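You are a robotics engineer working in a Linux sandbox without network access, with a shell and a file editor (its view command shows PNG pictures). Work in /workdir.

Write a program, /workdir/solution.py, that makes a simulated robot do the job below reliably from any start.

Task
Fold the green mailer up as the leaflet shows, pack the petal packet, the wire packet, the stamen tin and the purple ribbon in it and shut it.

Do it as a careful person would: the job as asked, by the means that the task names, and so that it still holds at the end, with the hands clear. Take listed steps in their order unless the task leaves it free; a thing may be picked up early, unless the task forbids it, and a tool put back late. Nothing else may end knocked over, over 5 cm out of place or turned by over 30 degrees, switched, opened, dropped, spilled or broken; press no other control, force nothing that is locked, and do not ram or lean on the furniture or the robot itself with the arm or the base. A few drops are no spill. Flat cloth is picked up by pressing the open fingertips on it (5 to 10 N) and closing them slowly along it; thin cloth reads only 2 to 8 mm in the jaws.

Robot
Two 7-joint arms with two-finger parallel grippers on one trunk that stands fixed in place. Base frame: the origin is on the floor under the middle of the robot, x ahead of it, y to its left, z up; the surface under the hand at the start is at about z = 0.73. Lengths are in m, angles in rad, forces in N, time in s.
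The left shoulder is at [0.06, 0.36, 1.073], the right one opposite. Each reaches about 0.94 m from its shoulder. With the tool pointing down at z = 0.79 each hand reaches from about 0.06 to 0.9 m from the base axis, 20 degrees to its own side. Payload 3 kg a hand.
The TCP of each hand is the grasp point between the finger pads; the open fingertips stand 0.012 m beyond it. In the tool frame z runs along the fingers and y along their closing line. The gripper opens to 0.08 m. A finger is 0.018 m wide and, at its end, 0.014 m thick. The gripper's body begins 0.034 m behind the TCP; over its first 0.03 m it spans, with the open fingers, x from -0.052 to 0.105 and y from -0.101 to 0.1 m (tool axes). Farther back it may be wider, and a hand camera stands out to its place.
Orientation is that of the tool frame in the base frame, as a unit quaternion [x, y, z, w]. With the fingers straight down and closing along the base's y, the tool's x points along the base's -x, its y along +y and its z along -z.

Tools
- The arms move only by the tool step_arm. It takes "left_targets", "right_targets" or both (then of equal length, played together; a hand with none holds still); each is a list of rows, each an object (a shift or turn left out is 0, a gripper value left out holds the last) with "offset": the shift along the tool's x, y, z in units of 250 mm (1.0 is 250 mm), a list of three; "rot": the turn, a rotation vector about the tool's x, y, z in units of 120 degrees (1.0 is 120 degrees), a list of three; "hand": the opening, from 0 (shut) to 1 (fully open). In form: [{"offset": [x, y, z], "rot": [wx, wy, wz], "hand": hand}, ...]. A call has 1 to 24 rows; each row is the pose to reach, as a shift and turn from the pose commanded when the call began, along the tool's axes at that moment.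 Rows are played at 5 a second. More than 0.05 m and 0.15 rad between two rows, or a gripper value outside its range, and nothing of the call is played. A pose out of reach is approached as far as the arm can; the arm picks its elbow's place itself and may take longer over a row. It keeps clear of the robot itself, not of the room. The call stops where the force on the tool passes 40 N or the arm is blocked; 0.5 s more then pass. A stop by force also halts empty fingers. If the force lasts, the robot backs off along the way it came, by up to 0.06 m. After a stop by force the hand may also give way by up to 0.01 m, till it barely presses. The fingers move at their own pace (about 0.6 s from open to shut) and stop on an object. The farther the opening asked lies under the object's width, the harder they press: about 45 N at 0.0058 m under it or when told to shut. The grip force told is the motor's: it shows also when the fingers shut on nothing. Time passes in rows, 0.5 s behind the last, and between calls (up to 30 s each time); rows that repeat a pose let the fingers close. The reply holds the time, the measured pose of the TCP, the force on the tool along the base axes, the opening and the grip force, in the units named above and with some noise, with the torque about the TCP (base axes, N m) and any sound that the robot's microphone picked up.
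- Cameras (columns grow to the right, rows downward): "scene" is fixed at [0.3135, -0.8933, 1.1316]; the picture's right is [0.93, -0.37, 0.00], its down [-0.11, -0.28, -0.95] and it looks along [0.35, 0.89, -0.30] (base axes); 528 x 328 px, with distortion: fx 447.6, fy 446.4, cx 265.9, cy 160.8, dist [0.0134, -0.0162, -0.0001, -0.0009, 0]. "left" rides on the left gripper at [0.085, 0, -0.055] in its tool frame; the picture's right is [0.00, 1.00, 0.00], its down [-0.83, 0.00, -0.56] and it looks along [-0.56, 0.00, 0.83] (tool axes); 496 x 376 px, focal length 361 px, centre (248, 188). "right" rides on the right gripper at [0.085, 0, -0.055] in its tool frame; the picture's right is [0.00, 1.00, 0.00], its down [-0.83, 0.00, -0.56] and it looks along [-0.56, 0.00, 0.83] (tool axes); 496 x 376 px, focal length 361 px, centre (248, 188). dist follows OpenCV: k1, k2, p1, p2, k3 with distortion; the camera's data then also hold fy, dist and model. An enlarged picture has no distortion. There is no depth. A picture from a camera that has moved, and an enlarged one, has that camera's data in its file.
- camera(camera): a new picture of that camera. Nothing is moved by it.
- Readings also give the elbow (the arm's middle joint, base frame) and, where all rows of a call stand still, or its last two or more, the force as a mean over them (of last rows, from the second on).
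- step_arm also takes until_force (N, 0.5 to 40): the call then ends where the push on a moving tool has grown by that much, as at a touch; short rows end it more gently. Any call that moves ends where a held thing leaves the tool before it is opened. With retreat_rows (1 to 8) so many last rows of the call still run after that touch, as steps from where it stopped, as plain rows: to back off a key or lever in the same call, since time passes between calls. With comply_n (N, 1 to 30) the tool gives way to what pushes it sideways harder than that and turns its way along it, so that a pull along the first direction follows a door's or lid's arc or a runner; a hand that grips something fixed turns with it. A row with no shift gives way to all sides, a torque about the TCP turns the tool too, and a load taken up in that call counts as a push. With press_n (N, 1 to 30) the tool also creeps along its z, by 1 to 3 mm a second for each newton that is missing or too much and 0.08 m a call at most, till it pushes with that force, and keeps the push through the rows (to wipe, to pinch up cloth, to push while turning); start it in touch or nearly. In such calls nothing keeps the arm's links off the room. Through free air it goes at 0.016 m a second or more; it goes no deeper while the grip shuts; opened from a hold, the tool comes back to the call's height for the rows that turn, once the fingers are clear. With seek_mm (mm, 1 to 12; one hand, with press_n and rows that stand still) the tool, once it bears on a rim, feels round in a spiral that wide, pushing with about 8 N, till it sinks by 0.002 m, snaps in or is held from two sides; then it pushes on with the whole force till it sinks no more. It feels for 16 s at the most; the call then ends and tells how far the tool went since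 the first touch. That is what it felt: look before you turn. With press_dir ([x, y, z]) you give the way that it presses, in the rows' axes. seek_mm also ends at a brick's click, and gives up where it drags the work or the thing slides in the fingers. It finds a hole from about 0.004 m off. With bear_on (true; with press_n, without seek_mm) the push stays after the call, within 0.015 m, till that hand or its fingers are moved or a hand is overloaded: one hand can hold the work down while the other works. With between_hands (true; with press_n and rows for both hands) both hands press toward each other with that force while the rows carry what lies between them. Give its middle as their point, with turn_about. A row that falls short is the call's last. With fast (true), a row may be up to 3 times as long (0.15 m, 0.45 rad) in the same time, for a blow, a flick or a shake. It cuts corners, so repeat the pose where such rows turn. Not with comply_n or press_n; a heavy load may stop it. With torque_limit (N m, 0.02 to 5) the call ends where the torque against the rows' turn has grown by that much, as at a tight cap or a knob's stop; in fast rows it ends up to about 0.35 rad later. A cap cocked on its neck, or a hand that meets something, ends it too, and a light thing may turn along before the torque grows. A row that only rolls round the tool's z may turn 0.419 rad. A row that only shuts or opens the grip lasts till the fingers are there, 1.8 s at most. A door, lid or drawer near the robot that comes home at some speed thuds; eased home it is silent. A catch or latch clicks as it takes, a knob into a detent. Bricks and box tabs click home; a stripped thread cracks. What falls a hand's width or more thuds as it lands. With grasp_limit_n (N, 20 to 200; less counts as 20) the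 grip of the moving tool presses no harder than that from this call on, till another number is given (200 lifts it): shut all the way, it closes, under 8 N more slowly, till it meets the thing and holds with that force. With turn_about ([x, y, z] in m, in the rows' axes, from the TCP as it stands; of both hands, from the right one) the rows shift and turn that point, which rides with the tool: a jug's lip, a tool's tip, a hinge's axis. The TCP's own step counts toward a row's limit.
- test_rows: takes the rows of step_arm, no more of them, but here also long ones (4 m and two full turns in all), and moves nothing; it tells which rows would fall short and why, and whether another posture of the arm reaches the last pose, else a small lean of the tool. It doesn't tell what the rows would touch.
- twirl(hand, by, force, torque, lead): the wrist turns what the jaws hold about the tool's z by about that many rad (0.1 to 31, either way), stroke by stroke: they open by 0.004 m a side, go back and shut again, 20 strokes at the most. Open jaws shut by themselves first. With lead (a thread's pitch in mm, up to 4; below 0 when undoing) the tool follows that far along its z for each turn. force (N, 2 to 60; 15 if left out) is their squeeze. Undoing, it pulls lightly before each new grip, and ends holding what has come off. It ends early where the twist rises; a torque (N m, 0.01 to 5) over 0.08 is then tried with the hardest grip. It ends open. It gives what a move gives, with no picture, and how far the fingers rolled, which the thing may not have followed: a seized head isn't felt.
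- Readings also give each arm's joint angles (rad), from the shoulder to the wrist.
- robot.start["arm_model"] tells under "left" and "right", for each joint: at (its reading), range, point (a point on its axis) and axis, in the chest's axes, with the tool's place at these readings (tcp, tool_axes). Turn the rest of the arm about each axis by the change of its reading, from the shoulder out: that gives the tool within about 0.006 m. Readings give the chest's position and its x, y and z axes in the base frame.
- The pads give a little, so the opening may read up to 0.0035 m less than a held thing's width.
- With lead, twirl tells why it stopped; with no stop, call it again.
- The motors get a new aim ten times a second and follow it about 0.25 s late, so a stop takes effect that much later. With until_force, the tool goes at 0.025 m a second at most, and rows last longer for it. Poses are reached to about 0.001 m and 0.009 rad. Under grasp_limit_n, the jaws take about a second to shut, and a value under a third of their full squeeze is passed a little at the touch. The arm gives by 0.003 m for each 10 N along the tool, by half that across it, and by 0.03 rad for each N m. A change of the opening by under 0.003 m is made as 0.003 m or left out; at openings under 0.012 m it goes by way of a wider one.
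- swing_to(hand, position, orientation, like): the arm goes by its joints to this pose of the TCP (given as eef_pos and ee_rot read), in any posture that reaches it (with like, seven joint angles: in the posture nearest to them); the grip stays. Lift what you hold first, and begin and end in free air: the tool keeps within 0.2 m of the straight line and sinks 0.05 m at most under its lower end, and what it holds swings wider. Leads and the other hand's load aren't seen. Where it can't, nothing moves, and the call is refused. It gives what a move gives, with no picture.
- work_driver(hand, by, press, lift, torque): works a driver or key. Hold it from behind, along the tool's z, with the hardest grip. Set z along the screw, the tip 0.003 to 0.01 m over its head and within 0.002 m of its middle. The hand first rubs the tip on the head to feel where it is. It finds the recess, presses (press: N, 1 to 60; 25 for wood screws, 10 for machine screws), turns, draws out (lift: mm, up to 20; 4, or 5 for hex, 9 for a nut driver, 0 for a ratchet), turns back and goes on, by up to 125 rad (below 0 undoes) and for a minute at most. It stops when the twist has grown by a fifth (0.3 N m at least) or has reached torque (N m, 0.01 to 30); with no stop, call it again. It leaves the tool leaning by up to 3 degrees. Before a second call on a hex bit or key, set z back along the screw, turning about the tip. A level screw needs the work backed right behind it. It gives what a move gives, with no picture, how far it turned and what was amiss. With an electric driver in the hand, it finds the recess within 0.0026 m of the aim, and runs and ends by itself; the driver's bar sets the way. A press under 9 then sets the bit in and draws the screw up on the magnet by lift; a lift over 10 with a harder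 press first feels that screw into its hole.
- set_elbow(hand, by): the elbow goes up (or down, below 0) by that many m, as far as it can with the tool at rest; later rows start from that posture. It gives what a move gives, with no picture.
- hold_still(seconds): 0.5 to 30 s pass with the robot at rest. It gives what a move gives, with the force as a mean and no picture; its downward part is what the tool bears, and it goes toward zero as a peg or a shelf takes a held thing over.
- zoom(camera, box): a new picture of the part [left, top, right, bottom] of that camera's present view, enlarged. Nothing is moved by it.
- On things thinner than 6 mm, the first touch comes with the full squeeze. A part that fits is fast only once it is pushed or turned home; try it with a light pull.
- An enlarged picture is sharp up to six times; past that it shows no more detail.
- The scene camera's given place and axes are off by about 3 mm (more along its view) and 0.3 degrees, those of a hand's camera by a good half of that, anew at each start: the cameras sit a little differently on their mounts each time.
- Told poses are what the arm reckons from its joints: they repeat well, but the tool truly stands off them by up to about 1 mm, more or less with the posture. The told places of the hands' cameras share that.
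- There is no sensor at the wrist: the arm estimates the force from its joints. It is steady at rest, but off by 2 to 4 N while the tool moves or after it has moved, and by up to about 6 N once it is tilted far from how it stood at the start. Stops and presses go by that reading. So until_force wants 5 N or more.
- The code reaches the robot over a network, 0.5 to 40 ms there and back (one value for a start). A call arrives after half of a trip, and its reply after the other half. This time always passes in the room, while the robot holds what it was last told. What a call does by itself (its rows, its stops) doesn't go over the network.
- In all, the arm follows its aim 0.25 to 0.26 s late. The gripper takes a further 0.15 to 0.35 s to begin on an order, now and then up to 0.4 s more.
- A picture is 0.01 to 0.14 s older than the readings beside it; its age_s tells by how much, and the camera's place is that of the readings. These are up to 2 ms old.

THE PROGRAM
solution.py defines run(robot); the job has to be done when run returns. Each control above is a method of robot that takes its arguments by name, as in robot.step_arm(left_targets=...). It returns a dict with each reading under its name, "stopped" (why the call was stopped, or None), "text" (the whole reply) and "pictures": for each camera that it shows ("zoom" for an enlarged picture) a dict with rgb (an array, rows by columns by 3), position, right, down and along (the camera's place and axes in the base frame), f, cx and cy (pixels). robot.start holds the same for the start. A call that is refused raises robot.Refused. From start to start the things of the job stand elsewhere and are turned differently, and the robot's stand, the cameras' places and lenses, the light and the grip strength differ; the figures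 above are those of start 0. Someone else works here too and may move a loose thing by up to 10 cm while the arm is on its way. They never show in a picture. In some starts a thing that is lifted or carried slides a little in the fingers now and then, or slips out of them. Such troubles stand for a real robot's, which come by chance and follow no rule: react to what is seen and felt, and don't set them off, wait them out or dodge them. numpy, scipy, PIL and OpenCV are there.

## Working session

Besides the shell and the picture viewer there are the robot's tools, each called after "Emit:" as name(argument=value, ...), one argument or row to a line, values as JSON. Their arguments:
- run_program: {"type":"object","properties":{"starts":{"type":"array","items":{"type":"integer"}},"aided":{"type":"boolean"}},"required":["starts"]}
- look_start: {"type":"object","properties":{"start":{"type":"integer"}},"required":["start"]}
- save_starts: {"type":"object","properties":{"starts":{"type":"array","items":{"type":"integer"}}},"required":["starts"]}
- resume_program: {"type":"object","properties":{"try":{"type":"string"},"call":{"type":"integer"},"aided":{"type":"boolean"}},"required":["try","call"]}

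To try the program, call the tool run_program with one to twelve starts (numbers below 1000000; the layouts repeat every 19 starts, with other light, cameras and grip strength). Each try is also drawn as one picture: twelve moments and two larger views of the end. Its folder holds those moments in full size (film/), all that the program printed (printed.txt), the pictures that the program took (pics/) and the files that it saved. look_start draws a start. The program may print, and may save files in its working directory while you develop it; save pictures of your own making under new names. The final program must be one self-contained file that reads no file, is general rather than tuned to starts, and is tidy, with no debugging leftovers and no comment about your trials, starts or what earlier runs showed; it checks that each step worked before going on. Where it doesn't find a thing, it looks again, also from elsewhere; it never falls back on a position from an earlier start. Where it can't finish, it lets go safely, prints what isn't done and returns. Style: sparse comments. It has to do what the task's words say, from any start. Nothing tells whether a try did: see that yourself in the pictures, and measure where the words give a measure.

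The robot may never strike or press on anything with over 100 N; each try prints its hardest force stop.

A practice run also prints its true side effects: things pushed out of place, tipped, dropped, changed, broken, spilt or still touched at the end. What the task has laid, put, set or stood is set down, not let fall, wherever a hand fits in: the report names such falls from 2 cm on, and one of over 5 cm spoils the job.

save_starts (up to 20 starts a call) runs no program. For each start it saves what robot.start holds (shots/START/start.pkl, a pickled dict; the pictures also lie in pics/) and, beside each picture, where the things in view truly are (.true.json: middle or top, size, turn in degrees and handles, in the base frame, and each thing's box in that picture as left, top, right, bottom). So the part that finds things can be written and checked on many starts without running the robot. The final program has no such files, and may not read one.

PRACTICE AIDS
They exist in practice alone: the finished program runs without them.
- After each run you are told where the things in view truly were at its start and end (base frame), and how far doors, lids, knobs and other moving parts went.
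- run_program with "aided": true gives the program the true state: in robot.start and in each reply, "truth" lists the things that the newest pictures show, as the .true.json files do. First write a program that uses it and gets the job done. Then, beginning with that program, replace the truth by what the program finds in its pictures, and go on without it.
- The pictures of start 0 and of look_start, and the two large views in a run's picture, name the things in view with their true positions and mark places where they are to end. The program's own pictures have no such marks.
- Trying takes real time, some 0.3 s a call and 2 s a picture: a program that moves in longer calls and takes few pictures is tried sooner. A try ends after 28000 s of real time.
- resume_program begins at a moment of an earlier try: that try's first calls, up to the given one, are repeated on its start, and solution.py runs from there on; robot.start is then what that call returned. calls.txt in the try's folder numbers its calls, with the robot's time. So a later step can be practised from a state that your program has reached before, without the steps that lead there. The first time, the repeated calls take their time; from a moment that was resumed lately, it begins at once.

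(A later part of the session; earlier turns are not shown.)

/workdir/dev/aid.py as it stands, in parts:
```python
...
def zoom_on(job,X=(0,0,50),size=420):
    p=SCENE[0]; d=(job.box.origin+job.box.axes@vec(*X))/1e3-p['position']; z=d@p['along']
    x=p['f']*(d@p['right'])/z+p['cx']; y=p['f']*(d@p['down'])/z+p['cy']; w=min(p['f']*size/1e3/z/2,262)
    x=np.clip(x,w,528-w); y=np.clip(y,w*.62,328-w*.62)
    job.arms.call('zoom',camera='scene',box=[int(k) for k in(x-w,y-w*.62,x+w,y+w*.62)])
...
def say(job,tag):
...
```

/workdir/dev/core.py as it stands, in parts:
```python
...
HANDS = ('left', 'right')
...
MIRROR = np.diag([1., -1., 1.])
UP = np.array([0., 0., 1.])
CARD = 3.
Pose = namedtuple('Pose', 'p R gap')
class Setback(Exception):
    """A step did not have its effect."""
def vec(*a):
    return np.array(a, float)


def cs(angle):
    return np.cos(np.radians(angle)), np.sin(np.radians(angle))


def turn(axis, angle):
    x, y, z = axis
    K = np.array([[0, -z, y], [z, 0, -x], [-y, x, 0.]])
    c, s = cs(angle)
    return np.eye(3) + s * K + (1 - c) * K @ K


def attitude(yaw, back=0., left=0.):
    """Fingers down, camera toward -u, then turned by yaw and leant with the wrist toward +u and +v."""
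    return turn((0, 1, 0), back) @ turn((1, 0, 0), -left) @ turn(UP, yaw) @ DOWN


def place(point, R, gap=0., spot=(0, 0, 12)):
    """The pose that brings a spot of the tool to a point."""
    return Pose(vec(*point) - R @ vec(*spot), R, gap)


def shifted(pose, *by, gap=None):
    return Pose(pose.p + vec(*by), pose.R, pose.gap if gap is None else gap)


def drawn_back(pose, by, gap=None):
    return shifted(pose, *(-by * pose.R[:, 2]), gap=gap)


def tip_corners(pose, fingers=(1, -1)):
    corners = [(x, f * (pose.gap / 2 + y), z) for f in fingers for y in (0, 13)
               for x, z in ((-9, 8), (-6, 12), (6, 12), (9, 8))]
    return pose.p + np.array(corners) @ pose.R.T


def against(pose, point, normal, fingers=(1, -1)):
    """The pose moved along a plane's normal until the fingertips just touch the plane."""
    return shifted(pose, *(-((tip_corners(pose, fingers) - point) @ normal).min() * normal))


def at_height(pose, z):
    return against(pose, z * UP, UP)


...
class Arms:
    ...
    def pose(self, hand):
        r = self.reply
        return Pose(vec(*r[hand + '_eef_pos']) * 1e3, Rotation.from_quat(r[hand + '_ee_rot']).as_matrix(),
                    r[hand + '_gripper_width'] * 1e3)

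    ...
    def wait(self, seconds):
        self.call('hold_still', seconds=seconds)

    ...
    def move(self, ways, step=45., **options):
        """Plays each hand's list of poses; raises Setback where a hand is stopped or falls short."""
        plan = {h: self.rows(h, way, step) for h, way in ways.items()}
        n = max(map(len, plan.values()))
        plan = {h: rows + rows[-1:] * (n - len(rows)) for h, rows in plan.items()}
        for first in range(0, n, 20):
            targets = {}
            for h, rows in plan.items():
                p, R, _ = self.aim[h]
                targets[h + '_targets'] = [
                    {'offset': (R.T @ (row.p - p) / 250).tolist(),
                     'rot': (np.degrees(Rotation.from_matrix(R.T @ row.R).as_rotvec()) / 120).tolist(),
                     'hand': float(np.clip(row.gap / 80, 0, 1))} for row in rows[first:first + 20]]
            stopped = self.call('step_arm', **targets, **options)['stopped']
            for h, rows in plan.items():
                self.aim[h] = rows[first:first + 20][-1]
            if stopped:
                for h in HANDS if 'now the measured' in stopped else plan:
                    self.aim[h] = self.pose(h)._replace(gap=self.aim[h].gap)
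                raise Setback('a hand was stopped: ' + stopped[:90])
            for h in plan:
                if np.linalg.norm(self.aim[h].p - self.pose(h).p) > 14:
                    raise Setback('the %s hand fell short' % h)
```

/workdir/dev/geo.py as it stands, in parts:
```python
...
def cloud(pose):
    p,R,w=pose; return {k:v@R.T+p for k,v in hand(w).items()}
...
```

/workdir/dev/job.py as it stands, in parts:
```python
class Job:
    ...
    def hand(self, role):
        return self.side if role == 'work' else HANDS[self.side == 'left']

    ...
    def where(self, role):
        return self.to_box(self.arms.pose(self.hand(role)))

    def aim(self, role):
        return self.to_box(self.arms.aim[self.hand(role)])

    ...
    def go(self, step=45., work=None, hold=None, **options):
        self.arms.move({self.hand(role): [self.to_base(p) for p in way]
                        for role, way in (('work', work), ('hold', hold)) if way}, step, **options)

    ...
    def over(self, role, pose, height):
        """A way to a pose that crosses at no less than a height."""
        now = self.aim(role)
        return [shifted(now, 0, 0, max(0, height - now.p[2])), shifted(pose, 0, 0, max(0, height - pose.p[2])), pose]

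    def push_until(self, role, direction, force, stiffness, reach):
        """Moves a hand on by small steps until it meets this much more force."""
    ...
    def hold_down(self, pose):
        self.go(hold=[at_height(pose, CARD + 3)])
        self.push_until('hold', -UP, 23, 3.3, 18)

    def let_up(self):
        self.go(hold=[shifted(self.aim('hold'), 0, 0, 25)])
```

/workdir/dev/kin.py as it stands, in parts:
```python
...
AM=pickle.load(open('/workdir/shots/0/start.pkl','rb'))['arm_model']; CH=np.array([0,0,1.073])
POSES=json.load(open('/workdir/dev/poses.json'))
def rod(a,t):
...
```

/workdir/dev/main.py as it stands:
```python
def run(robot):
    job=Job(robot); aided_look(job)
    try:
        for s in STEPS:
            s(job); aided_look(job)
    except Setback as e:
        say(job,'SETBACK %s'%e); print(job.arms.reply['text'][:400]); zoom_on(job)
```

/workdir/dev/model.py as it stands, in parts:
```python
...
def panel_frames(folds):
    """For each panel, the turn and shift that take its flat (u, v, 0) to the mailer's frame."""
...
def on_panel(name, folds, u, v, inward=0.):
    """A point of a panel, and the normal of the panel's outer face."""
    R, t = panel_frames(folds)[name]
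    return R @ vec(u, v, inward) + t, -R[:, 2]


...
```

View /tmp/s.png

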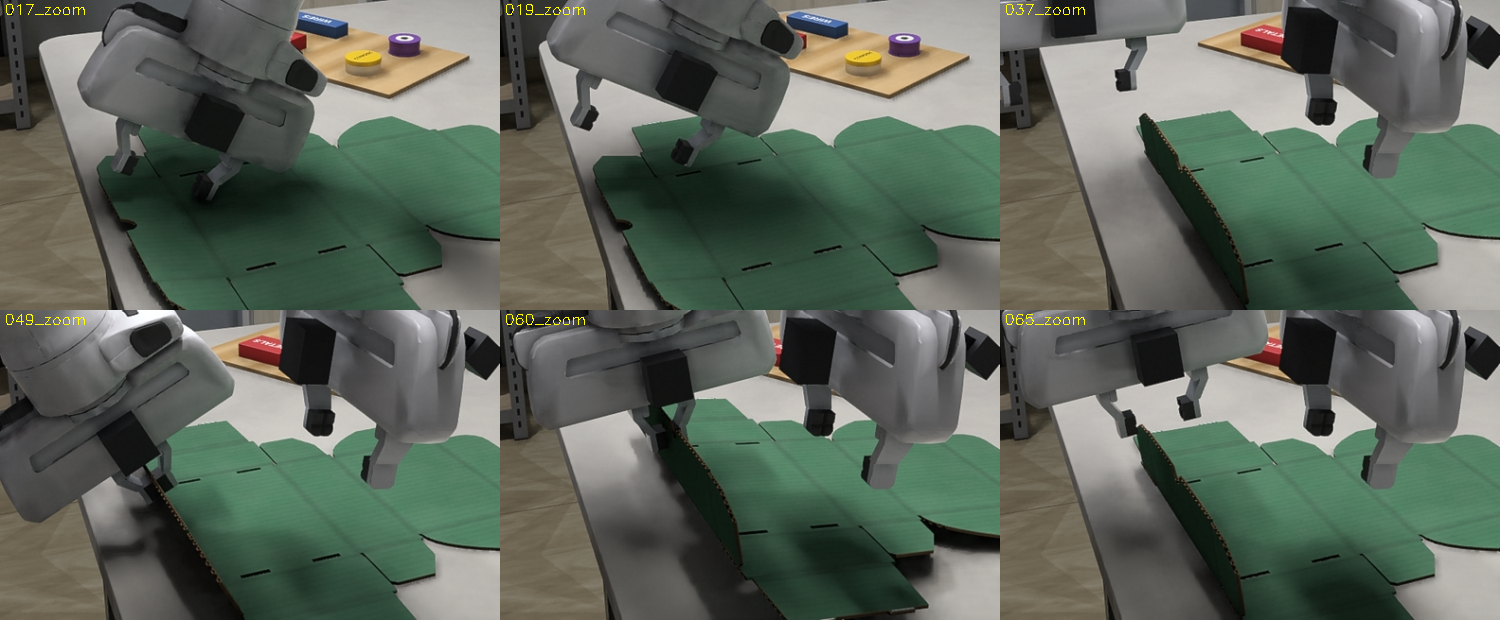

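```bash
cd /workdir; tail -32 runs/027_start0/printed.txt | cut -c1-200
```

```text
   q [0.984, 0.452, 0.068, 2.093, -0.014, 0.613, -0.454] [-0.483, 0.75, 0.693, 2.171, -0.747, 0.682, -2.436]
[9] pre t=14.4 | l [0.3574, -0.1449, 0.7443] F[-8.0, 2.4, 4.9] w0.0792 | r [0.5445, -0.2179, 0.7463] F[-1.9, -2.6, 23.2] w0.0799
      [0.527, -0.16, 0.731] -87.0 0 {'fw': 50.2}
      [0.527, -0.16, 0.731] -87.0 0 {'fw': 20.3}
[14] 50 t=20.5 | l [0.3695, -0.0897, 0.78] F[-4.4, -2.5, 0.2] w0.0794 | r [0.5459, -0.2177, 0.7464] F[1.6, -2.0, 22.1] w0.0799
      [0.527, -0.16, 0.731] -87.0 0 {'fw': 40.6}
[15] 90 t=22.1 | l [0.4065, -0.0878, 0.7965] F[-4.0, -0.6, 4.2] w0.0797 | r [0.5459, -0.2177, 0.7464] F[1.3, -2.1, 22.6] w0.0799
      [0.527, -0.16, 0.731] -87.0 0 {'fw': 83.8}
[16] 120 t=23.2 | l [0.4317, -0.0865, 0.7913] F[-1.5, -1.4, 5.7] w0.0797 | r [0.5459, -0.2177, 0.7464] F[1.3, -2.0, 22.5] w0.0799
      [0.527, -0.16, 0.731] -87.0 0 {'fw': 113.4}
[17] 150 t=24.3 | l [0.4508, -0.086, 0.7766] F[-5.9, 1.2, 11.5] w0.0792 | r [0.5459, -0.2177, 0.7464] F[1.8, -1.9, 21.8] w0.0799
      [0.527, -0.16, 0.731] -87.0 0 {'rfe': -9.9, 'fw': 140.7, 'lfe': -9.8}
[18] dwell t=34.8 | l [0.4517, -0.0859, 0.775] F[-3.1, 0.1, 8.2] w0.0797 | r [0.5459, -0.2177, 0.7464] F[1.8, -1.7, 21.9] w0.0799
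   q [0.621, 0.62, 0.206, 2.114, 0.026, 0.291, -0.749] [-0.478, 0.752, 0.689, 2.164, -0.75, 0.677, -2.428]
      [0.527, -0.16, 0.731] -87.0 0 {'rfe': -6.7, 'fw': 84.8, 'lfe': -6.7}
      [0.527, -0.16, 0.731] -87.0 0 {'rfe': -6.7, 'fw': 84.8, 'lfe': -6.7}
[25] back -50 t=43.0 | l [0.4649, -0.0393, 0.7767] F[1.2, 0.4, 0.9] w0.0000
      [0.527, -0.16, 0.731] -87.0 0 {'rfe': -6.7, 'fw': 76.6, 'lfe': -8.3}
[26] back -60 t=43.9 | l [0.4555, -0.0393, 0.7764] F[2.6, -0.4, 0.8] w0.0000
      [0.527, -0.16, 0.731] -87.0 0 {'rfe': -6.7, 'fw': 64.2, 'lfe': -11.1}
[27] back -70 t=44.9 | l [0.4455, -0.0396, 0.7769] F[2.5, -0.1, 0.0] w0.0000
      [0.526, -0.161, 0.731] -87.0 0 {'rfe': -6.7, 'fw': 53.2, 'lfe': -6.9}
[28] back -80 t=45.8 | l [0.4349, -0.0406, 0.7769] F[2.0, -0.7, 0.3] w0.0000
      [0.525, -0.161, 0.731] -86.0 0 {'rfe': -4.6, 'fw': 43.3, 'lfe': -4.7}
      [0.525, -0.161, 0.731] -86.0 0 {'rfe': -4.6, 'fw': 67.2, 'lfe': -7.3}
80 0 at 67.2 [1.0, -0.6, 1.6] rest 67.2
70 0 at 66.0 [2.2, -0.3, 0.9] rest 67.2
70 8 at 65.9 [1.3, -1.0, 2.1] rest 67.2
55 0 at 50.8 [1.9, -1.3, 0.8] rest 67.2
55 8 at 51.3 [2.0, 1.4, 2.2] rest 67.2
35 0 at 31.3 [3.7, -1.9, 1.7] rest 58.3
35 8 at 31.6 [3.1, 0.5, 1.1] rest 52.6
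```

```bash
cd /workdir
cat > dev/off.py <<'E'
import sys; sys.path.insert(0,'/workdir/dev')
import geo,kin
exec(open('/workdir/dev/core.py').read()); exec(open('/workdir/dev/model.py').read())
SH={'front':'front','back':'back','lid':'lid','tuck':'tuck'}
for s in HANDS:
    for a,b in(('front ear','fe'),('back ear','be'),('wing','wing'),('outer','out'),('top','top'),('inner','in')): SH[s+' '+a]=s[0]+b
def G(f): return {SH[k]:v for k,v in f.items()}
def sweep(tag,steps,lim=6): geo.sweep(tag,[(l,p,G(f),o) for l,p,f,o in steps],lim)
def draw(poses,f,**k): geo.draw(poses,G(f),**k)
reach=kin.reach
def mir(p): return Pose(MIRROR@p.p,MIRROR@p.R@MIRROR,p.gap)
E
cat > /tmp/t.py <<'E'
exec(open('/workdir/dev/off.py').read())
def grip(phi,v,lam,r=44):
    R,t=panel_frames({'front':phi})['front']
    return Pose(R@vec(-56.5-r,v,0)+t, turn((0,1,0),phi-90)@attitude(-90,0,lam),0)
def hoisted(p,b):
    Y=turn((0,1,0),b); c=vec(56.5,0,1.5); return Pose(c+Y@(p.p-c),Y@p.R,p.gap)
def inv(p,b): return hoisted(p,-b)
for lam in(25,35,45):
  for phi,b in((60,85),(35,85),(35,100)):
    B=at_height(place((88,-65,0),attitude(180,25,-15),0),3)
    st=[(b*t,83+(phi-83)*t) for t in(0,.5,1)]
    reach('lam%d phi%d b%d'%(lam,phi,b),[(hoisted(grip(f,65,lam),x),B) for x,f in st])
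    if lam==35:
        sweep('B',[(x,inv(B,x),{'front':f,'back':x},inv(hoisted(grip(f,65,lam),x),x)) for x,f in st],15)
        sweep('A',[(x,grip(f,65,lam),{'front':f,'back':x},None) for x,f in st],8)
E
python3 /tmp/t.py
```

```text
lam25 phi60 b85 reach: 2: L!56 |3: L!158 |4: L!36 |7: L!80 |8: L!55 |9: L!15 |11: L!205 |12: L!37 |17: L!63
lam25 phi35 b85 reach: 3: L!87 |7: L!7 |11: L!123
lam25 phi35 b100 reach: 2: L!49 |3: L!155 |4: L!30 |7: L!76 |8: L!49 |9: L!12 |11: L!198 |12: L!33 |17: L!56
lam35 phi60 b85 reach: 2: L!36 |3: L!134 |4: L!14 |6: L!7 |7: L!60 |8: L!33 |11: L!188 |12: L!14 |13: L~0.07 |14: L~0.05 |17: L!42
B: cam/rwing 14.6@0[0..85]; tip+/table 3.0@0[0..0]; tip+/back 0.0@0[0..85]; tip+/rbe 14.0@0[0..85]; tip-/table 6.0@0[0..0]; tip-/back 3.0@0[0..85]; fl+/back 13.6@0[0..85]; box/table 13.1@85[85..85]; box/base 10.9@85[85..85]; box/rout 10.1@85[85..85]; wrist/front 2.8@85[85..85]; wrist/rfe 3.2@85[85..85]
A: body/front 6.5@0[0..85]; body/lfe 5.7@0[0..85]; tip+/front -1.5@0[0..85]; tip-/front -1.5@0[0..85]; fl+/front 4.5@0[0..85]; fl-/front 4.5@0[0..85]; body/table 5.3@85[85..85]
lam35 phi35 b85 reach: 3: L!70 |6: L!7 |11: L!115 |13: L~0.07 |14: L~0.05
B: cam/rwing 14.6@0[0..85]; tip+/table 3.0@0[0..0]; tip+/back 0.0@0[0..85]; tip+/rbe 14.0@0[0..85]; tip-/table 6.0@0[0..0]; tip-/back 3.0@0[0..85]; fl+/back 13.6@0[0..85]; box/table 13.1@85[85..85]; box/base 10.9@85[85..85]; box/rout 10.1@85[85..85]
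A: body/front 6.5@0[0..85]; body/lfe 5.7@0[0..85]; tip+/front -1.5@0[0..85]; tip-/front -1.5@0[0..85]; fl+/front 4.5@0[0..85]; fl-/front 4.5@0[0..85]; body/table -43.8@85[42.5..85]; cam/table 6.7@85[85..85]
lam35 phi35 b100 reach: 2: L!32 |3: L!134 |4: L!12 |6: L!7 |7: L!57 |8: L!31 |11: L!185 |12: L!12 |13: L~0.07 |14: L~0.05 |17: L!39
B: cam/rwing 14.6@0[0..100]; tip+/table 3.0@0[0..0]; tip+/back 0.0@0[0..100]; tip+/rbe 14.0@0[0..100]; tip-/table 6.0@0[0..0]; tip-/back 3.0@0[0..100]; fl+/back 13.6@0[0..100]; body/front 6.2@100[100..100]; body/rfe 14.4@100[100..100]; body/rtop 14.9@100[100..100]; body/rin 13.8@100[100..100]; box/table -6.2@100[100..100]; box/base -1.5@100[100..100]; box/front -1.0@100[100..100]; box/rfe 3.1@100[100..100]; box/rout -1.5@100[100..100]; wrist/table 12.2@100[100..100]; wrist/front -1.2@100[100..100]; wrist/rfe -1.5@100[100..100]
A: body/front 6.5@0[0..100]; body/lfe 5.7@0[0..100]; tip+/front -1.5@0[0..100]; tip-/front -1.5@0[0..100]; fl+/front 4.5@0[0..100]; fl-/front 4.5@0[0..100]; body/table -43.8@100[50.0..100]; cam/table 6.7@100[100..100]
lam45 phi60 b85 reach: 1: L!4 |2: L!16 |3: L!110 |6: L!99 low29 |7: L!39 |8: L!8 |10: L!4 |11: L!169 |13: L!16 |14: L!76 |15: L!3 |17: L!19 |18: L!21
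lam45 phi35 b85 reach: 1: L!4 |3: L!54 |6: L!99 low29 |10: L!4 |11: L!105 |13: L!16 |14: L!76 |15: L!3 |18: L!21
lam45 phi35 b100 reach: 1: L!4 |2: L!16 |3: L!113 |6: L!99 low29 |7: L!40 |8: L!12 |10: L!4 |11: L!170 |13: L!16 |14: L!76 |15: L!3 |17: L!21 |18: L!21
```

```bash
cd /workdir; ls shots/3 shots/3/pics; python3 - <<'E'
import cv2,numpy as np,json,glob
P=json.load(open('dev/poses.json'))
ims=[]
for s in range(19):
    out=np.zeros((330,330,3),'u1')
    X,Y=np.meshgrid(np.linspace(1.1,.11,330),np.linspace(.495,-.66,385),indexing='ij'); W=np.dstack([X,Y,0*X+.73]); out=np.zeros((330,385,3),'u1')
    for c in('scene','left','right'):
        j=json.load(open(f'shots/{s}/pics/000_{c}.json')); im=cv2.imread(f'shots/{s}/pics/000_{c}.png')
        d=W-j['position']; z=d@j['along']; x=(j['f']*(d@j['right'])/z+j['cx']).astype('f4'); y=(j['f']*(d@j['down'])/z+j['cy']).astype('f4')
        m=(z>0)&(x>0)&(y>0)&(x<im.shape[1]-1)&(y<im.shape[0]-1)
        if c!='scene': m&=y>0
        out[m]=cv2.remap(im,x,y,1)[m]
    cv2.putText(out,str(s),(4,20),0,.7,(0,255,255),2); ims.append(out)
ims.append(0*out)
cv2.imwrite('/tmp/s.png',np.vstack([np.hstack(ims[i:i+5]) for i in range(0,20,5)]))
E
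```

```text
shots/3:
pics
start.pkl

shots/3/pics:
000_left.json
000_left.png
000_left.true.json
000_right.json
000_right.png
000_right.true.json
000_scene.json
000_scene.png
000_scene.true.json
```

View /tmp/s.png

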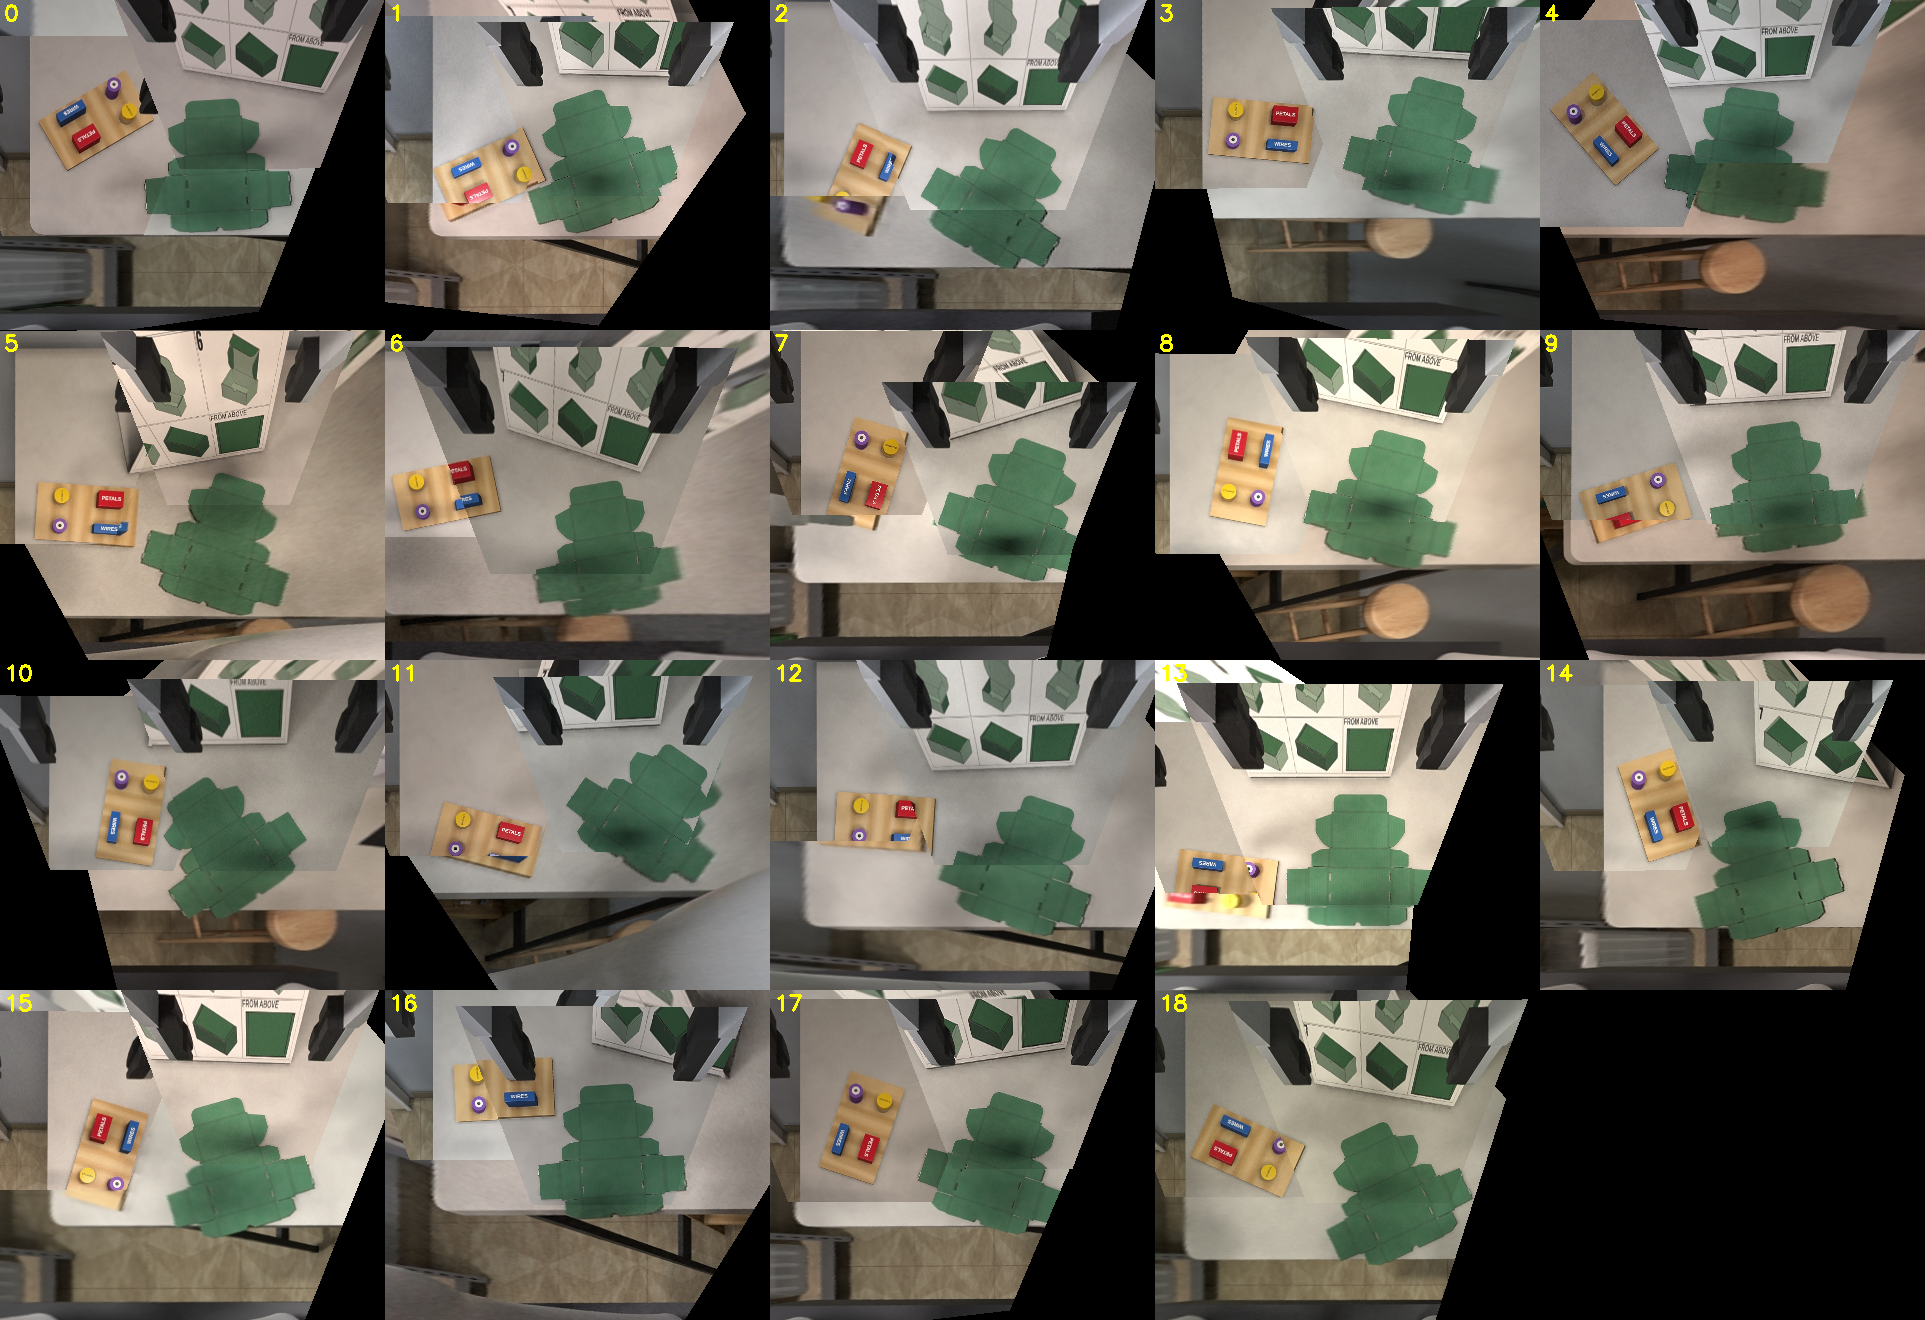

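```bash
cd /workdir; cat >> dev/job.py <<'E'
    def pinch_up_front(self):
        """One finger pins the floor, the other grips the front edge, and the hand rolls back on its heel."""
        self.side = 'left'
        gap, v = 70, -40

        def before_edge(u, z):
            return at_height(place((u, v, 0), attitude(90, -2.2), gap, (0, gap / 2, 12)), z)

        self.go(work=self.over('work', before_edge(-119, 25), 120) + [before_edge(-119, 4)])
        self.push_until('work', -UP, 5, 2.5, 10)
        level = tip_corners(self.where('work'), (-1,))[:, 2].min() - CARD; say(self,'level %.1f'%level)
        self.go(2., work=[before_edge(-119, level + .6), before_edge(-112.5, level + .6)])

        def rolled(angle, squeeze):
            return place((gap - 99.5, v, level - 11), attitude(90, angle), gap - squeeze, (0, -gap / 2 - 13, 12))

        self.go(2., work=[rolled(.6, 0)]); say(self,'pressed')
        self.go(work=[rolled(.6, 5)] * 5, grasp_limit_n=20); say(self,'pinched')
        self.go(work=[rolled(a, 7 + a / 4) for a in (3, 5, 7, 10, 13, 17, 21, 25)]); say(self,'rolled')
        self.arms.wait(2)
        last = rolled(25, 7)
        self.go(work=[shifted(last, 0, 0, 12)] + [shifted(last, -8, 0, 16, gap=80)] * 3
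                + [shifted(last, -20, 0, 50, gap=80)])

    def overfold_front(self):
        self.side = 'left'
        R, spot = attitude(90, 1.5, -10), (0, -53, 12)

        def on_edge(angle):
            point, _ = on_panel('front', {'front': angle}, -113, -74, -1.5)
            return at_height(place(point, R, 80, spot), max(point[2] - 8, 3))

        def on_face(angle):
            point, normal = on_panel('front', {'front': angle}, -106.5, -74, -1.5)
            return against(place(point, R, 80, spot), point, normal)

        start = min(self.box.folds['front'], 82)
        ready = shifted(on_edge(start), -10, 0, 0)
        self.go(work=self.over('work', shifted(ready, 0, 0, 15), 90))
        holder = place((15, 58, 60), attitude(-180, 10), 80)
        self.go(hold=self.over('hold', holder, 120))
        self.hold_down(holder)
        self.go(8., work=[ready])
        self.go(work=[on_edge(a) for a in np.arange(start, 90, 8)] + [on_face(a) for a in range(90, 151, 10)])
        self.arms.wait(3); say(self,'dwell')
        self.go(work=[on_face(a) for a in (135, 120, 105, 90, 75, 60)] + [shifted(on_face(60), -5, 0, 55)])
        self.let_up()

    def on_front_wall(self, angle, gap, lean=30):
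        """The holding hand's grip on the front wall."""
        point, _ = on_panel('front', {'front': angle}, -100.5, 60)
        return place(point, attitude(-90, angle - 90, lean), gap, (0, 0, 0))

    def grip_front(self, angle):
        grip = self.on_front_wall(angle, 56)
        self.go(hold=self.over('hold', drawn_back(grip, 45), 110) + [grip])
        self.go(hold=[grip._replace(gap=0)], grasp_limit_n=200)
        if not 1 < self.arms.pose(self.hand('hold')).gap < 5:
            raise Setback('the front wall is not in the jaws')

    def release_front(self):
        grip = self.aim('hold')._replace(gap=56)
        self.go(hold=[grip])
        self.go(hold=[drawn_back(grip, 55)])

    def crease_back(self):
        """The back wall is pinned to the table while the floor is swung up by the front wall."""
        self.side = 'right'
        presser = place((86, -55, 70), attitude(180, 22, -10))
        self.go(work=self.over('work', presser, 120))
        self.grip_front(82); say(self,'gripped')
        self.go(work=[at_height(presser, CARD + 3)])
        self.push_until('work', -UP, 20, 3.3, 18); say(self,'pinned')
        grip, hinge = self.aim('hold'), vec(56.5, 0, 1.5)

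        def swung(angle):
            c, s = cs(angle)
            return shifted(grip, 113 * (1 - c), 0, 113 * s)

        self.go(hold=[swung(a) for a in range(4, 89, 6)]); say(self,'up')
        self.arms.wait(8); zoom_on(self)
        self.go(hold=[swung(a) for a in (76, 64, 52)]); say(self,'back')
        self.go(work=[shifted(self.aim('work'), 0, 0, 12), place((86, -190, 40), presser.R),
                      place((86, -280, 60), presser.R), place((86, -280, 140), presser.R)]); say(self,'off')
        self.go(hold=[swung(a) for a in (42, 32, 22, 12, 5, 0)] + [self.on_front_wall(98, 0)]); say(self,'down')
        self.arms.wait(3)
        self.go(hold=[self.on_front_wall(75, 0)])
        self.release_front()

    def overfold_back(self):
        self.side = 'right'
        v = 10

        def on_face(angle):
            point, normal = on_panel('back', {'back': angle}, 106.5, v, -1.5)
            return against(place(point, attitude(180, max(0, 128 - angle)), 0, (-7, 0, 11)), point, normal)

        holder = place((0, 178, 70), attitude(-90, 0, 15), 80)
        u, _, z = on_panel('tuck', self.box.folds, 276, 0)[0]
        self.go(hold=self.over('hold', holder, 120),
                work=self.over('work', place((u + 65, v, z + 25), attitude(180)), z + 25))
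        self.hold_down(holder); say(self,'held')
        for p in [place((u + 62, v, z - 75), attitude(180)), place((175, v, 80), attitude(180, 8)),
                      place((120, v, 52), attitude(180, 25))]:
            self.go(20., work=[p]); say(self,'in')
        for seq in((88,96,104),(112,120,128),(136,143,150)):
            self.go(20., work=[on_face(a) for a in seq]); say(self,'face')
        self.arms.wait(8); say(self,'dwell'); zoom_on(self)
        self.go(work=[on_face(a) for a in range(140, 87, -10)] + [place((125, v, 52), attitude(180, 28)),
                place((170, v, 80), attitude(180, 8)), place((170, v, 240), attitude(180, 0))]); say(self,'rest')
        self.let_up()
E
cat > /tmp/t.py <<'E'
exec(open('/workdir/dev/off.py').read())
def grip(a,lean=30):
    point, _ = on_panel('front', {'front': a}, -100.5, 60)
    return place(point, attitude(-90, a - 90, lean), 0, (0, 0, 0))
B=at_height(place((86, -55, 70), attitude(180, 22, -10)),3)
sw=lambda a: shifted(grip(82),113*(1-cs(a)[0]),0,113*cs(a)[1])
reach('hoist',[(sw(a),B) for a in(0,45,88)]); reach('98',[(grip(98),None)]); reach('75',[(drawn_back(grip(75),55),None)])
H=at_height(place((0, 178, 70), attitude(-90, 0, 15), 80),3); v=10
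def on_face(angle):
    point, normal = on_panel('back', {'back': angle}, 106.5, v, -1.5)
    return against(place(point, attitude(180, max(0, 128 - angle)), 0, (-7, 0, 11)), point, normal)
u,_,z=on_panel('tuck',{'back':50},276,0)[0]
for p in [place((u + 65, v, z + 25), attitude(180)),place((u + 62, v, z - 75), attitude(180)), place((175, v, 80), attitude(180, 8)),place((120, v, 52), attitude(180, 25)),on_face(88),on_face(110),on_face(150)]:
    reach('back',[(H,p)])
sweep('P',[(a,on_face(a),{'front':60,'back':a},H) for a in range(88,145,8)],8)
sweep('H',[(a,H,{'front':60,'back':a},None) for a in range(88,145,8)],8)
print(min(X[:,2].min() for k,X in geo.cloud(H).items() if k=='cam'))
E
python3 /tmp/t.py
```

```text
hoist reach: 6: L~0.11 |13: L~0.15
98 reach: ok
75 reach: 6: L~0.09 |13: L~0.04
back reach: ok
back reach: ok
back reach: ok
back reach: ok
back reach: ok
back reach: ok
back reach: ok
P: box/lid -1.2@88[88..128]; tip+/back 0.0@88[88..144]; tip+/lid 2.8@88[88..144]; tip-/back 0.0@88[88..144]; tip-/lid 2.8@88[88..144]
H: tip+/table 3.0@88[88..144]; tip+/lin 0.0@88[88..144]; tip-/table 3.0@88[88..144]; tip-/lin 0.0@88[88..144]
38.558410990285296
```

```bash
cd /workdir; dev/b "Job.pinch_up_front,Job.overfold_front,Job.crease_back,Job.overfold_back"
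```

```text
(no output)
```

Emit:
run_program(
  starts=[0],
  aided=true,
)

```text
start 0: the program ran to its end; ended at 50 s after 28 calls; force stops 0; side effects: none; picture: runs/033_start0/film.png
truly, at the start (base frame, m): green mailer middle [0.522, -0.161, 0.731], turned -87.0 degrees; petal packet middle [0.67, 0.237, 0.745], turned 120.0 degrees; green mailer inside top [0.526, -0.161, 0.733], turned -87.0 degrees; wire packet middle [0.743, 0.28, 0.744], turned 120.0 degrees; stamen tin middle [0.741, 0.117, 0.745], turned 30.0 degrees; purple ribbon middle [0.814, 0.16, 0.745], turned -150.0 degrees; green mailer right back ear middle [0.613, -0.273, 0.731], turned to 0.0 degrees (shut 90.0, open 0.0); green mailer right lid wing middle [0.698, -0.257, 0.731], turned to 0.0 degrees (shut 90.0, open 0.0); green mailer back wall middle [0.608, -0.156, 0.731], turned to -0.0 degrees (shut 90.0, open 0.0); green mailer right outer wall middle [0.529, -0.286, 0.731], turned to -0.0 degrees (shut 90.0, open 0.0); green mailer lid middle [0.691, -0.151, 0.731], turned to -0.0 degrees (shut 90.0, open 0.0); green mailer right wall top middle [0.531, -0.318, 0.731], turned to 0.0 degrees (shut 90.0, open 0.0); green mailer right inner wall middle [0.533, -0.35, 0.731], turned to 0.0 degrees (shut 90.0, open 0.0); green mailer tuck flap middle [0.771, -0.146, 0.731], turned to -0.0 degrees (shut 90.0, open 0.0); green mailer right front ear middle [0.445, -0.283, 0.731], turned to -0.0 degrees (shut 90.0, open 0.0); green mailer left lid wing middle [0.686, -0.045, 0.731], turned to 0.0 degrees (shut 90.0, open 0.0)
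truly, at the end (base frame, m): green mailer middle [0.529, -0.161, 0.732], turned -88.0 degrees; petal packet middle [0.67, 0.237, 0.745], turned 120.0 degrees; green mailer inside top [0.533, -0.161, 0.733], turned -88.0 degrees; wire packet middle [0.743, 0.28, 0.744], turned 120.0 degrees; stamen tin middle [0.741, 0.117, 0.745], turned 30.0 degrees; purple ribbon middle [0.814, 0.16, 0.745], turned -150.0 degrees; green mailer left front ear middle [0.44, -0.047, 0.734], turned to 0.0 degrees (shut 90.0, open 0.0); green mailer front wall middle [0.444, -0.164, 0.734], turned to 5.7 degrees (shut 90.0, open 0.0); green mailer back wall middle [0.615, -0.157, 0.732], turned to 0.0 degrees (shut 90.0, open 0.0); green mailer right back ear middle [0.618, -0.275, 0.732], turned to 0.2 degrees (shut 90.0, open 0.0); green mailer left outer wall middle [0.524, -0.036, 0.732], turned to 0.5 degrees (shut 90.0, open 0.0); green mailer right lid wing middle [0.704, -0.26, 0.732], turned to 0.0 degrees (shut 90.0, open 0.0); green mailer left wall top middle [0.523, -0.004, 0.732], turned to -0.0 degrees (shut 90.0, open 0.0); green mailer lid middle [0.698, -0.154, 0.732], turned to -0.0 degrees (shut 90.0, open 0.0); green mailer right outer wall middle [0.534, -0.286, 0.731], turned to -0.0 degrees (shut 90.0, open 0.0); green mailer left inner wall middle [0.521, 0.028, 0.732], turned to -0.0 degrees (shut 90.0, open 0.0)
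truly, parts that move: green mailer right back ear turns from 90 (shut) to 0 (open) degrees: 0 at the start, 0 to 0.2 on the way, 0.2 at the end; green mailer right lid wing turns from 90 (shut) to 0 (open) degrees: 0 at the start, 0 to 0 on the way, 0 at the end; green mailer back wall turns from 90 (shut) to 0 (open) degrees: -0 at the start, -0 to -0 on the way, 0 at the end; green mailer right outer wall turns from 90 (shut) to 0 (open) degrees: -0 at the start, -0 to 0.2 on the way, -0 at the end; green mailer lid turns from 90 (shut) to 0 (open) degrees: -0 at the start, -0 to -0 on the way, -0 at the end; green mailer right wall top turns from 90 (shut) to 0 (open) degrees: 0 at the start, 0 to 0 on the way, 0 at the end; green mailer right inner wall turns from 90 (shut) to 0 (open) degrees: 0 at the start, 0 to 0 on the way, -0 at the end; green mailer tuck flap turns from 90 (shut) to 0 (open) degrees: -0 at the start, -0 to -0 on the way, -0 at the end
[1] look t=0 L[0,0,0] R[0,0,0] off(0.0,0.0,0.0) tilt0 
[5] level 0.3 t=6 L[0,2,6] R[1,-2,1] off(-0.2,-0.2,-0.0) tilt0 
[7] pressed t=9 L[-6,6,25] R[0,-2,2] off(2.6,-0.7,0.2) tilt0 
[8] pinched t=16 L[-5,6,26] R[0,-2,2] off(2.8,-1.4,0.2) tilt0 
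[9] rolled t=18 L[2,-1,20] R[0,-1,2] off(1.8,-1.6,0.3) tilt0 front=5
[12] look t=22 L[1,-1,0] R[0,-1,1] off(0.0,0.0,0.0) tilt0 front=5
[21] dwell t=42 L[1,-1,0] R[-1,0,19] off(4.0,0.5,-0.8) tilt0 front=6
[24] look t=45 L[0,-1,0] R[0,-1,0] off(0.0,0.0,0.0) tilt0 front=6
[27] SETBACK the front wall is not in the jaws t=50 L[1,0,0] R[1,-1,1] off(-0.1,0.1,-0.0) tilt0 front=6
time_s: 49.8
left_eef_pos: [0.4638, -0.1037, 0.7751]
left_ee_rot: [0.679, 0.684, -0.13, 0.234]
left_contact_force: [1.1, -0.2, -0.2]
left_mean force: [0.94, -0.36, 0.02]
left_wrist_torque: [-0.02, -0.03, -0.15]
left_gripper_width: 0.0
left_finger_force: 35.0
left_joint angles: [0.342, 0.759, 0.405, 2.183, -0.349, -0.197, -0.623]
left_elbow: [0.306, 0.2382, 1.2501]
right_eef_pos: [0.6222, -0.2143,
```

```bash
cd /workdir; cat > /tmp/x.py <<'E'
def tips(j,role='work'):
    p=j.where(role); return 'A%.1f B%.1f u%.1f w%.1f f%.0f'%(tip_corners(p,(-1,))[:,2].min(),tip_corners(p,(1,))[:,2].min(),(p.p+p.R@vec(0,p.gap/2,12))[0],p.gap,j.arms.reply[j.hand(role)+'_finger_force'])
def pinch(self,v=-40,r0=-.2,press=12,sq=.12):
        self.side = 'left'
        gap = 70
        def before_edge(u, z):
            return at_height(place((u, v, 0), attitude(90, -2.2), gap, (0, gap / 2, 12)), z)
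        self.go(work=self.over('work', before_edge(-119, 25), 60) + [before_edge(-119, 4)])
        self.push_until('work', -UP, 5, 2.5, 10)
        level = tip_corners(self.where('work'), (-1,))[:, 2].min() - CARD; say(self,'level %.1f'%level+tips(self))
        self.go(2., work=[before_edge(-119, level + .6), before_edge(-112.5, level + .6)]); say(self,tips(self))
        def rolled(angle, squeeze):
            return place((gap - 99.5, v, level - press-max(0,angle)*.1), attitude(90, angle), gap - squeeze, (0, -gap / 2 - 13, 12))
        self.go(2., work=[rolled(r0, 0)]); say(self,'pressed'+tips(self))
        self.go(work=[rolled(r0, 5)]*2, grasp_limit_n=20); say(self,'pinched'+tips(self))
        for seq in((2,4),(6,8),(11,14),(17,20),(23,26)):
            self.go(work=[rolled(a, 5 + a *sq) for a in seq]); say(self,'rolled'+tips(self))
        self.arms.wait(2); say(self,tips(self))
        last = rolled(26, 8)
        self.go(work=[shifted(last, 0, 0, 14)] + [shifted(last, -8, 0, 18, gap=80)] * 3
                + [shifted(last, -20, 0, 50, gap=80)])
E
dev/b "pinch,Job.overfold_front,Job.crease_back,Job.overfold_back" /tmp/x.py
```

```text
(no output)
```

Emit:
run_program(
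  starts=[0],
  aided=true,
)

```text
start 0: the program ran to its end; ended at 15 s after 9 calls; force stops 0; side effects: parcel is still touched; parcel front is still touched; picture: runs/034_start0/film.png
truly, at the start (base frame, m): green mailer middle [0.522, -0.161, 0.731], turned -87.0 degrees; petal packet middle [0.67, 0.237, 0.745], turned 120.0 degrees; green mailer inside top [0.526, -0.161, 0.733], turned -87.0 degrees; wire packet middle [0.743, 0.28, 0.744], turned 120.0 degrees; stamen tin middle [0.741, 0.117, 0.745], turned 30.0 degrees; purple ribbon middle [0.814, 0.16, 0.745], turned -150.0 degrees; green mailer right back ear middle [0.613, -0.273, 0.731], turned to 0.0 degrees (shut 90.0, open 0.0); green mailer right lid wing middle [0.698, -0.257, 0.731], turned to 0.0 degrees (shut 90.0, open 0.0); green mailer back wall middle [0.608, -0.156, 0.731], turned to -0.0 degrees (shut 90.0, open 0.0); green mailer right outer wall middle [0.529, -0.286, 0.731], turned to -0.0 degrees (shut 90.0, open 0.0); green mailer lid middle [0.691, -0.151, 0.731], turned to -0.0 degrees (shut 90.0, open 0.0); green mailer right wall top middle [0.531, -0.318, 0.731], turned to 0.0 degrees (shut 90.0, open 0.0); green mailer right inner wall middle [0.533, -0.35, 0.731], turned to 0.0 degrees (shut 90.0, open 0.0); green mailer tuck flap middle [0.771, -0.146, 0.731], turned to -0.0 degrees (shut 90.0, open 0.0); green mailer right front ear middle [0.445, -0.283, 0.731], turned to -0.0 degrees (shut 90.0, open 0.0); green mailer left lid wing middle [0.686, -0.045, 0.731], turned to 0.0 degrees (shut 90.0, open 0.0)
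truly, at the end (base frame, m): green mailer middle [0.525, -0.163, 0.731], turned -87.0 degrees; petal packet middle [0.67, 0.237, 0.745], turned 120.0 degrees; green mailer inside top [0.529, -0.162, 0.733], turned -87.0 degrees; wire packet middle [0.743, 0.28, 0.744], turned 120.0 degrees; stamen tin middle [0.741, 0.117, 0.745], turned 30.0 degrees; purple ribbon middle [0.814, 0.16, 0.745], turned -150.0 degrees; green mailer front wall middle [0.44, -0.168, 0.732], turned to 0.1 degrees (shut 90.0, open 0.0); green mailer left front ear middle [0.434, -0.051, 0.732], turned to 0.0 degrees (shut 90.0, open 0.0); green mailer left outer wall middle [0.518, -0.038, 0.732], turned to 0.0 degrees (shut 90.0, open 0.0); green mailer left wall top middle [0.516, -0.005, 0.732], turned to -0.0 degrees (shut 90.0, open 0.0); green mailer right front ear middle [0.448, -0.285, 0.732], turned to 0.0 degrees (shut 90.0, open 0.0); green mailer left inner wall middle [0.514, 0.026, 0.732], turned to -0.0 degrees (shut 90.0, open 0.0); green mailer back wall middle [0.611, -0.157, 0.732], turned to -0.0 degrees (shut 90.0, open 0.0); green mailer left back ear middle [0.602, -0.04, 0.732], turned to 0.0 degrees (shut 90.0, open 0.0); green mailer right outer wall middle [0.533, -0.287, 0.732], turned to 0.0 degrees (shut 90.0, open 0.0); green mailer right wall top middle [0.535, -0.32, 0.732], turned to -0.0 degrees (shut 90.0, open 0.0)
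truly, parts that move: green mailer right back ear turns from 90 (shut) to 0 (open) degrees: 0 at the start, 0 to 0 on the way, 0 at the end; green mailer right lid wing turns from 90 (shut) to 0 (open) degrees: 0 at the start, 0 to 0 on the way, 0 at the end; green mailer back wall turns from 90 (shut) to 0 (open) degrees: -0 at the start, -0 to -0 on the way, -0 at the end; green mailer right outer wall turns from 90 (shut) to 0 (open) degrees: -0 at the start, -0 to -0 on the way, 0 at the end; green mailer lid turns from 90 (shut) to 0 (open) degrees: -0 at the start, -0 to -0 on the way, -0 at the end; green mailer right wall top turns from 90 (shut) to 0 (open) degrees: 0 at the start, 0 to 0 on the way, -0 at the end; green mailer right inner wall turns from 90 (shut) to 0 (open) degrees: 0 at the start, 0 to 0 on the way, 0 at the end; green mailer tuck flap turns from 90 (shut) to 0 (open) degrees: -0 at the start, -0 to -0 on the way, -0 at the end
[1] look t=0 L[0,0,0] R[0,0,0] off(0.0,0.0,0.0) tilt0 
[5] level 0.2A3.2 B0.1 u-118.6 w70.1 f0 t=6 L[-1,2,6] R[1,-1,1] off(0.1,-0.3,0.0) tilt0 
[6] A3.7 B0.6 u-112.4 w70.1 f0 t=7 L[0,-1,0] R[1,-1,1] off(1.1,-0.2,-0.1) tilt0 
[7] pressedA3.0 B0.4 u-110.6 w69.8 f0 t=9 L[-5,7,29] R[1,-1,1] off(2.6,-1.4,0.1) tilt0 
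[8] SETBACK the left hand fell short t=15 L[-5,7,29] R[1,-1,1] off(2.8,-1.6,0.1) tilt0 
time_s: 15.1
left_eef_pos: [0.4442, -0.1273, 0.7439]
left_ee_rot: [0.686, 0.728, 0.01, 0.013]
left_contact_force: [-5.4, 6.9, 29.3]
left_mean force: [-5.54, 6.86, 29.47]
left_wrist_torque: [0.05, -0.66, -0.12]
left_gripper_width: 0.0694
left_finger_force: 18.0
left_joint angles: [0.592, 0.784, 0.302, 1.885, -0.48, 0.522, -0.283]
left_elbow: [0.2779, 0.1838, 1.2409]
right_eef_pos: [0.6371, -0.2549,
```

```bash
cd /workdir; sed -i 's/self.pose(h).p) > 14:/self.pose(h).p) > 9 + .5 * np.linalg.norm(self.force(h)):/' dev/core.py; sed -i "s/; print(job.arms.reply\['text'\]\[:400\])//" dev/main.py; dev/b "pinch,Job.overfold_front,Job.crease_back,Job.overfold_back" /tmp/x.py
```

```text
(no output)
```

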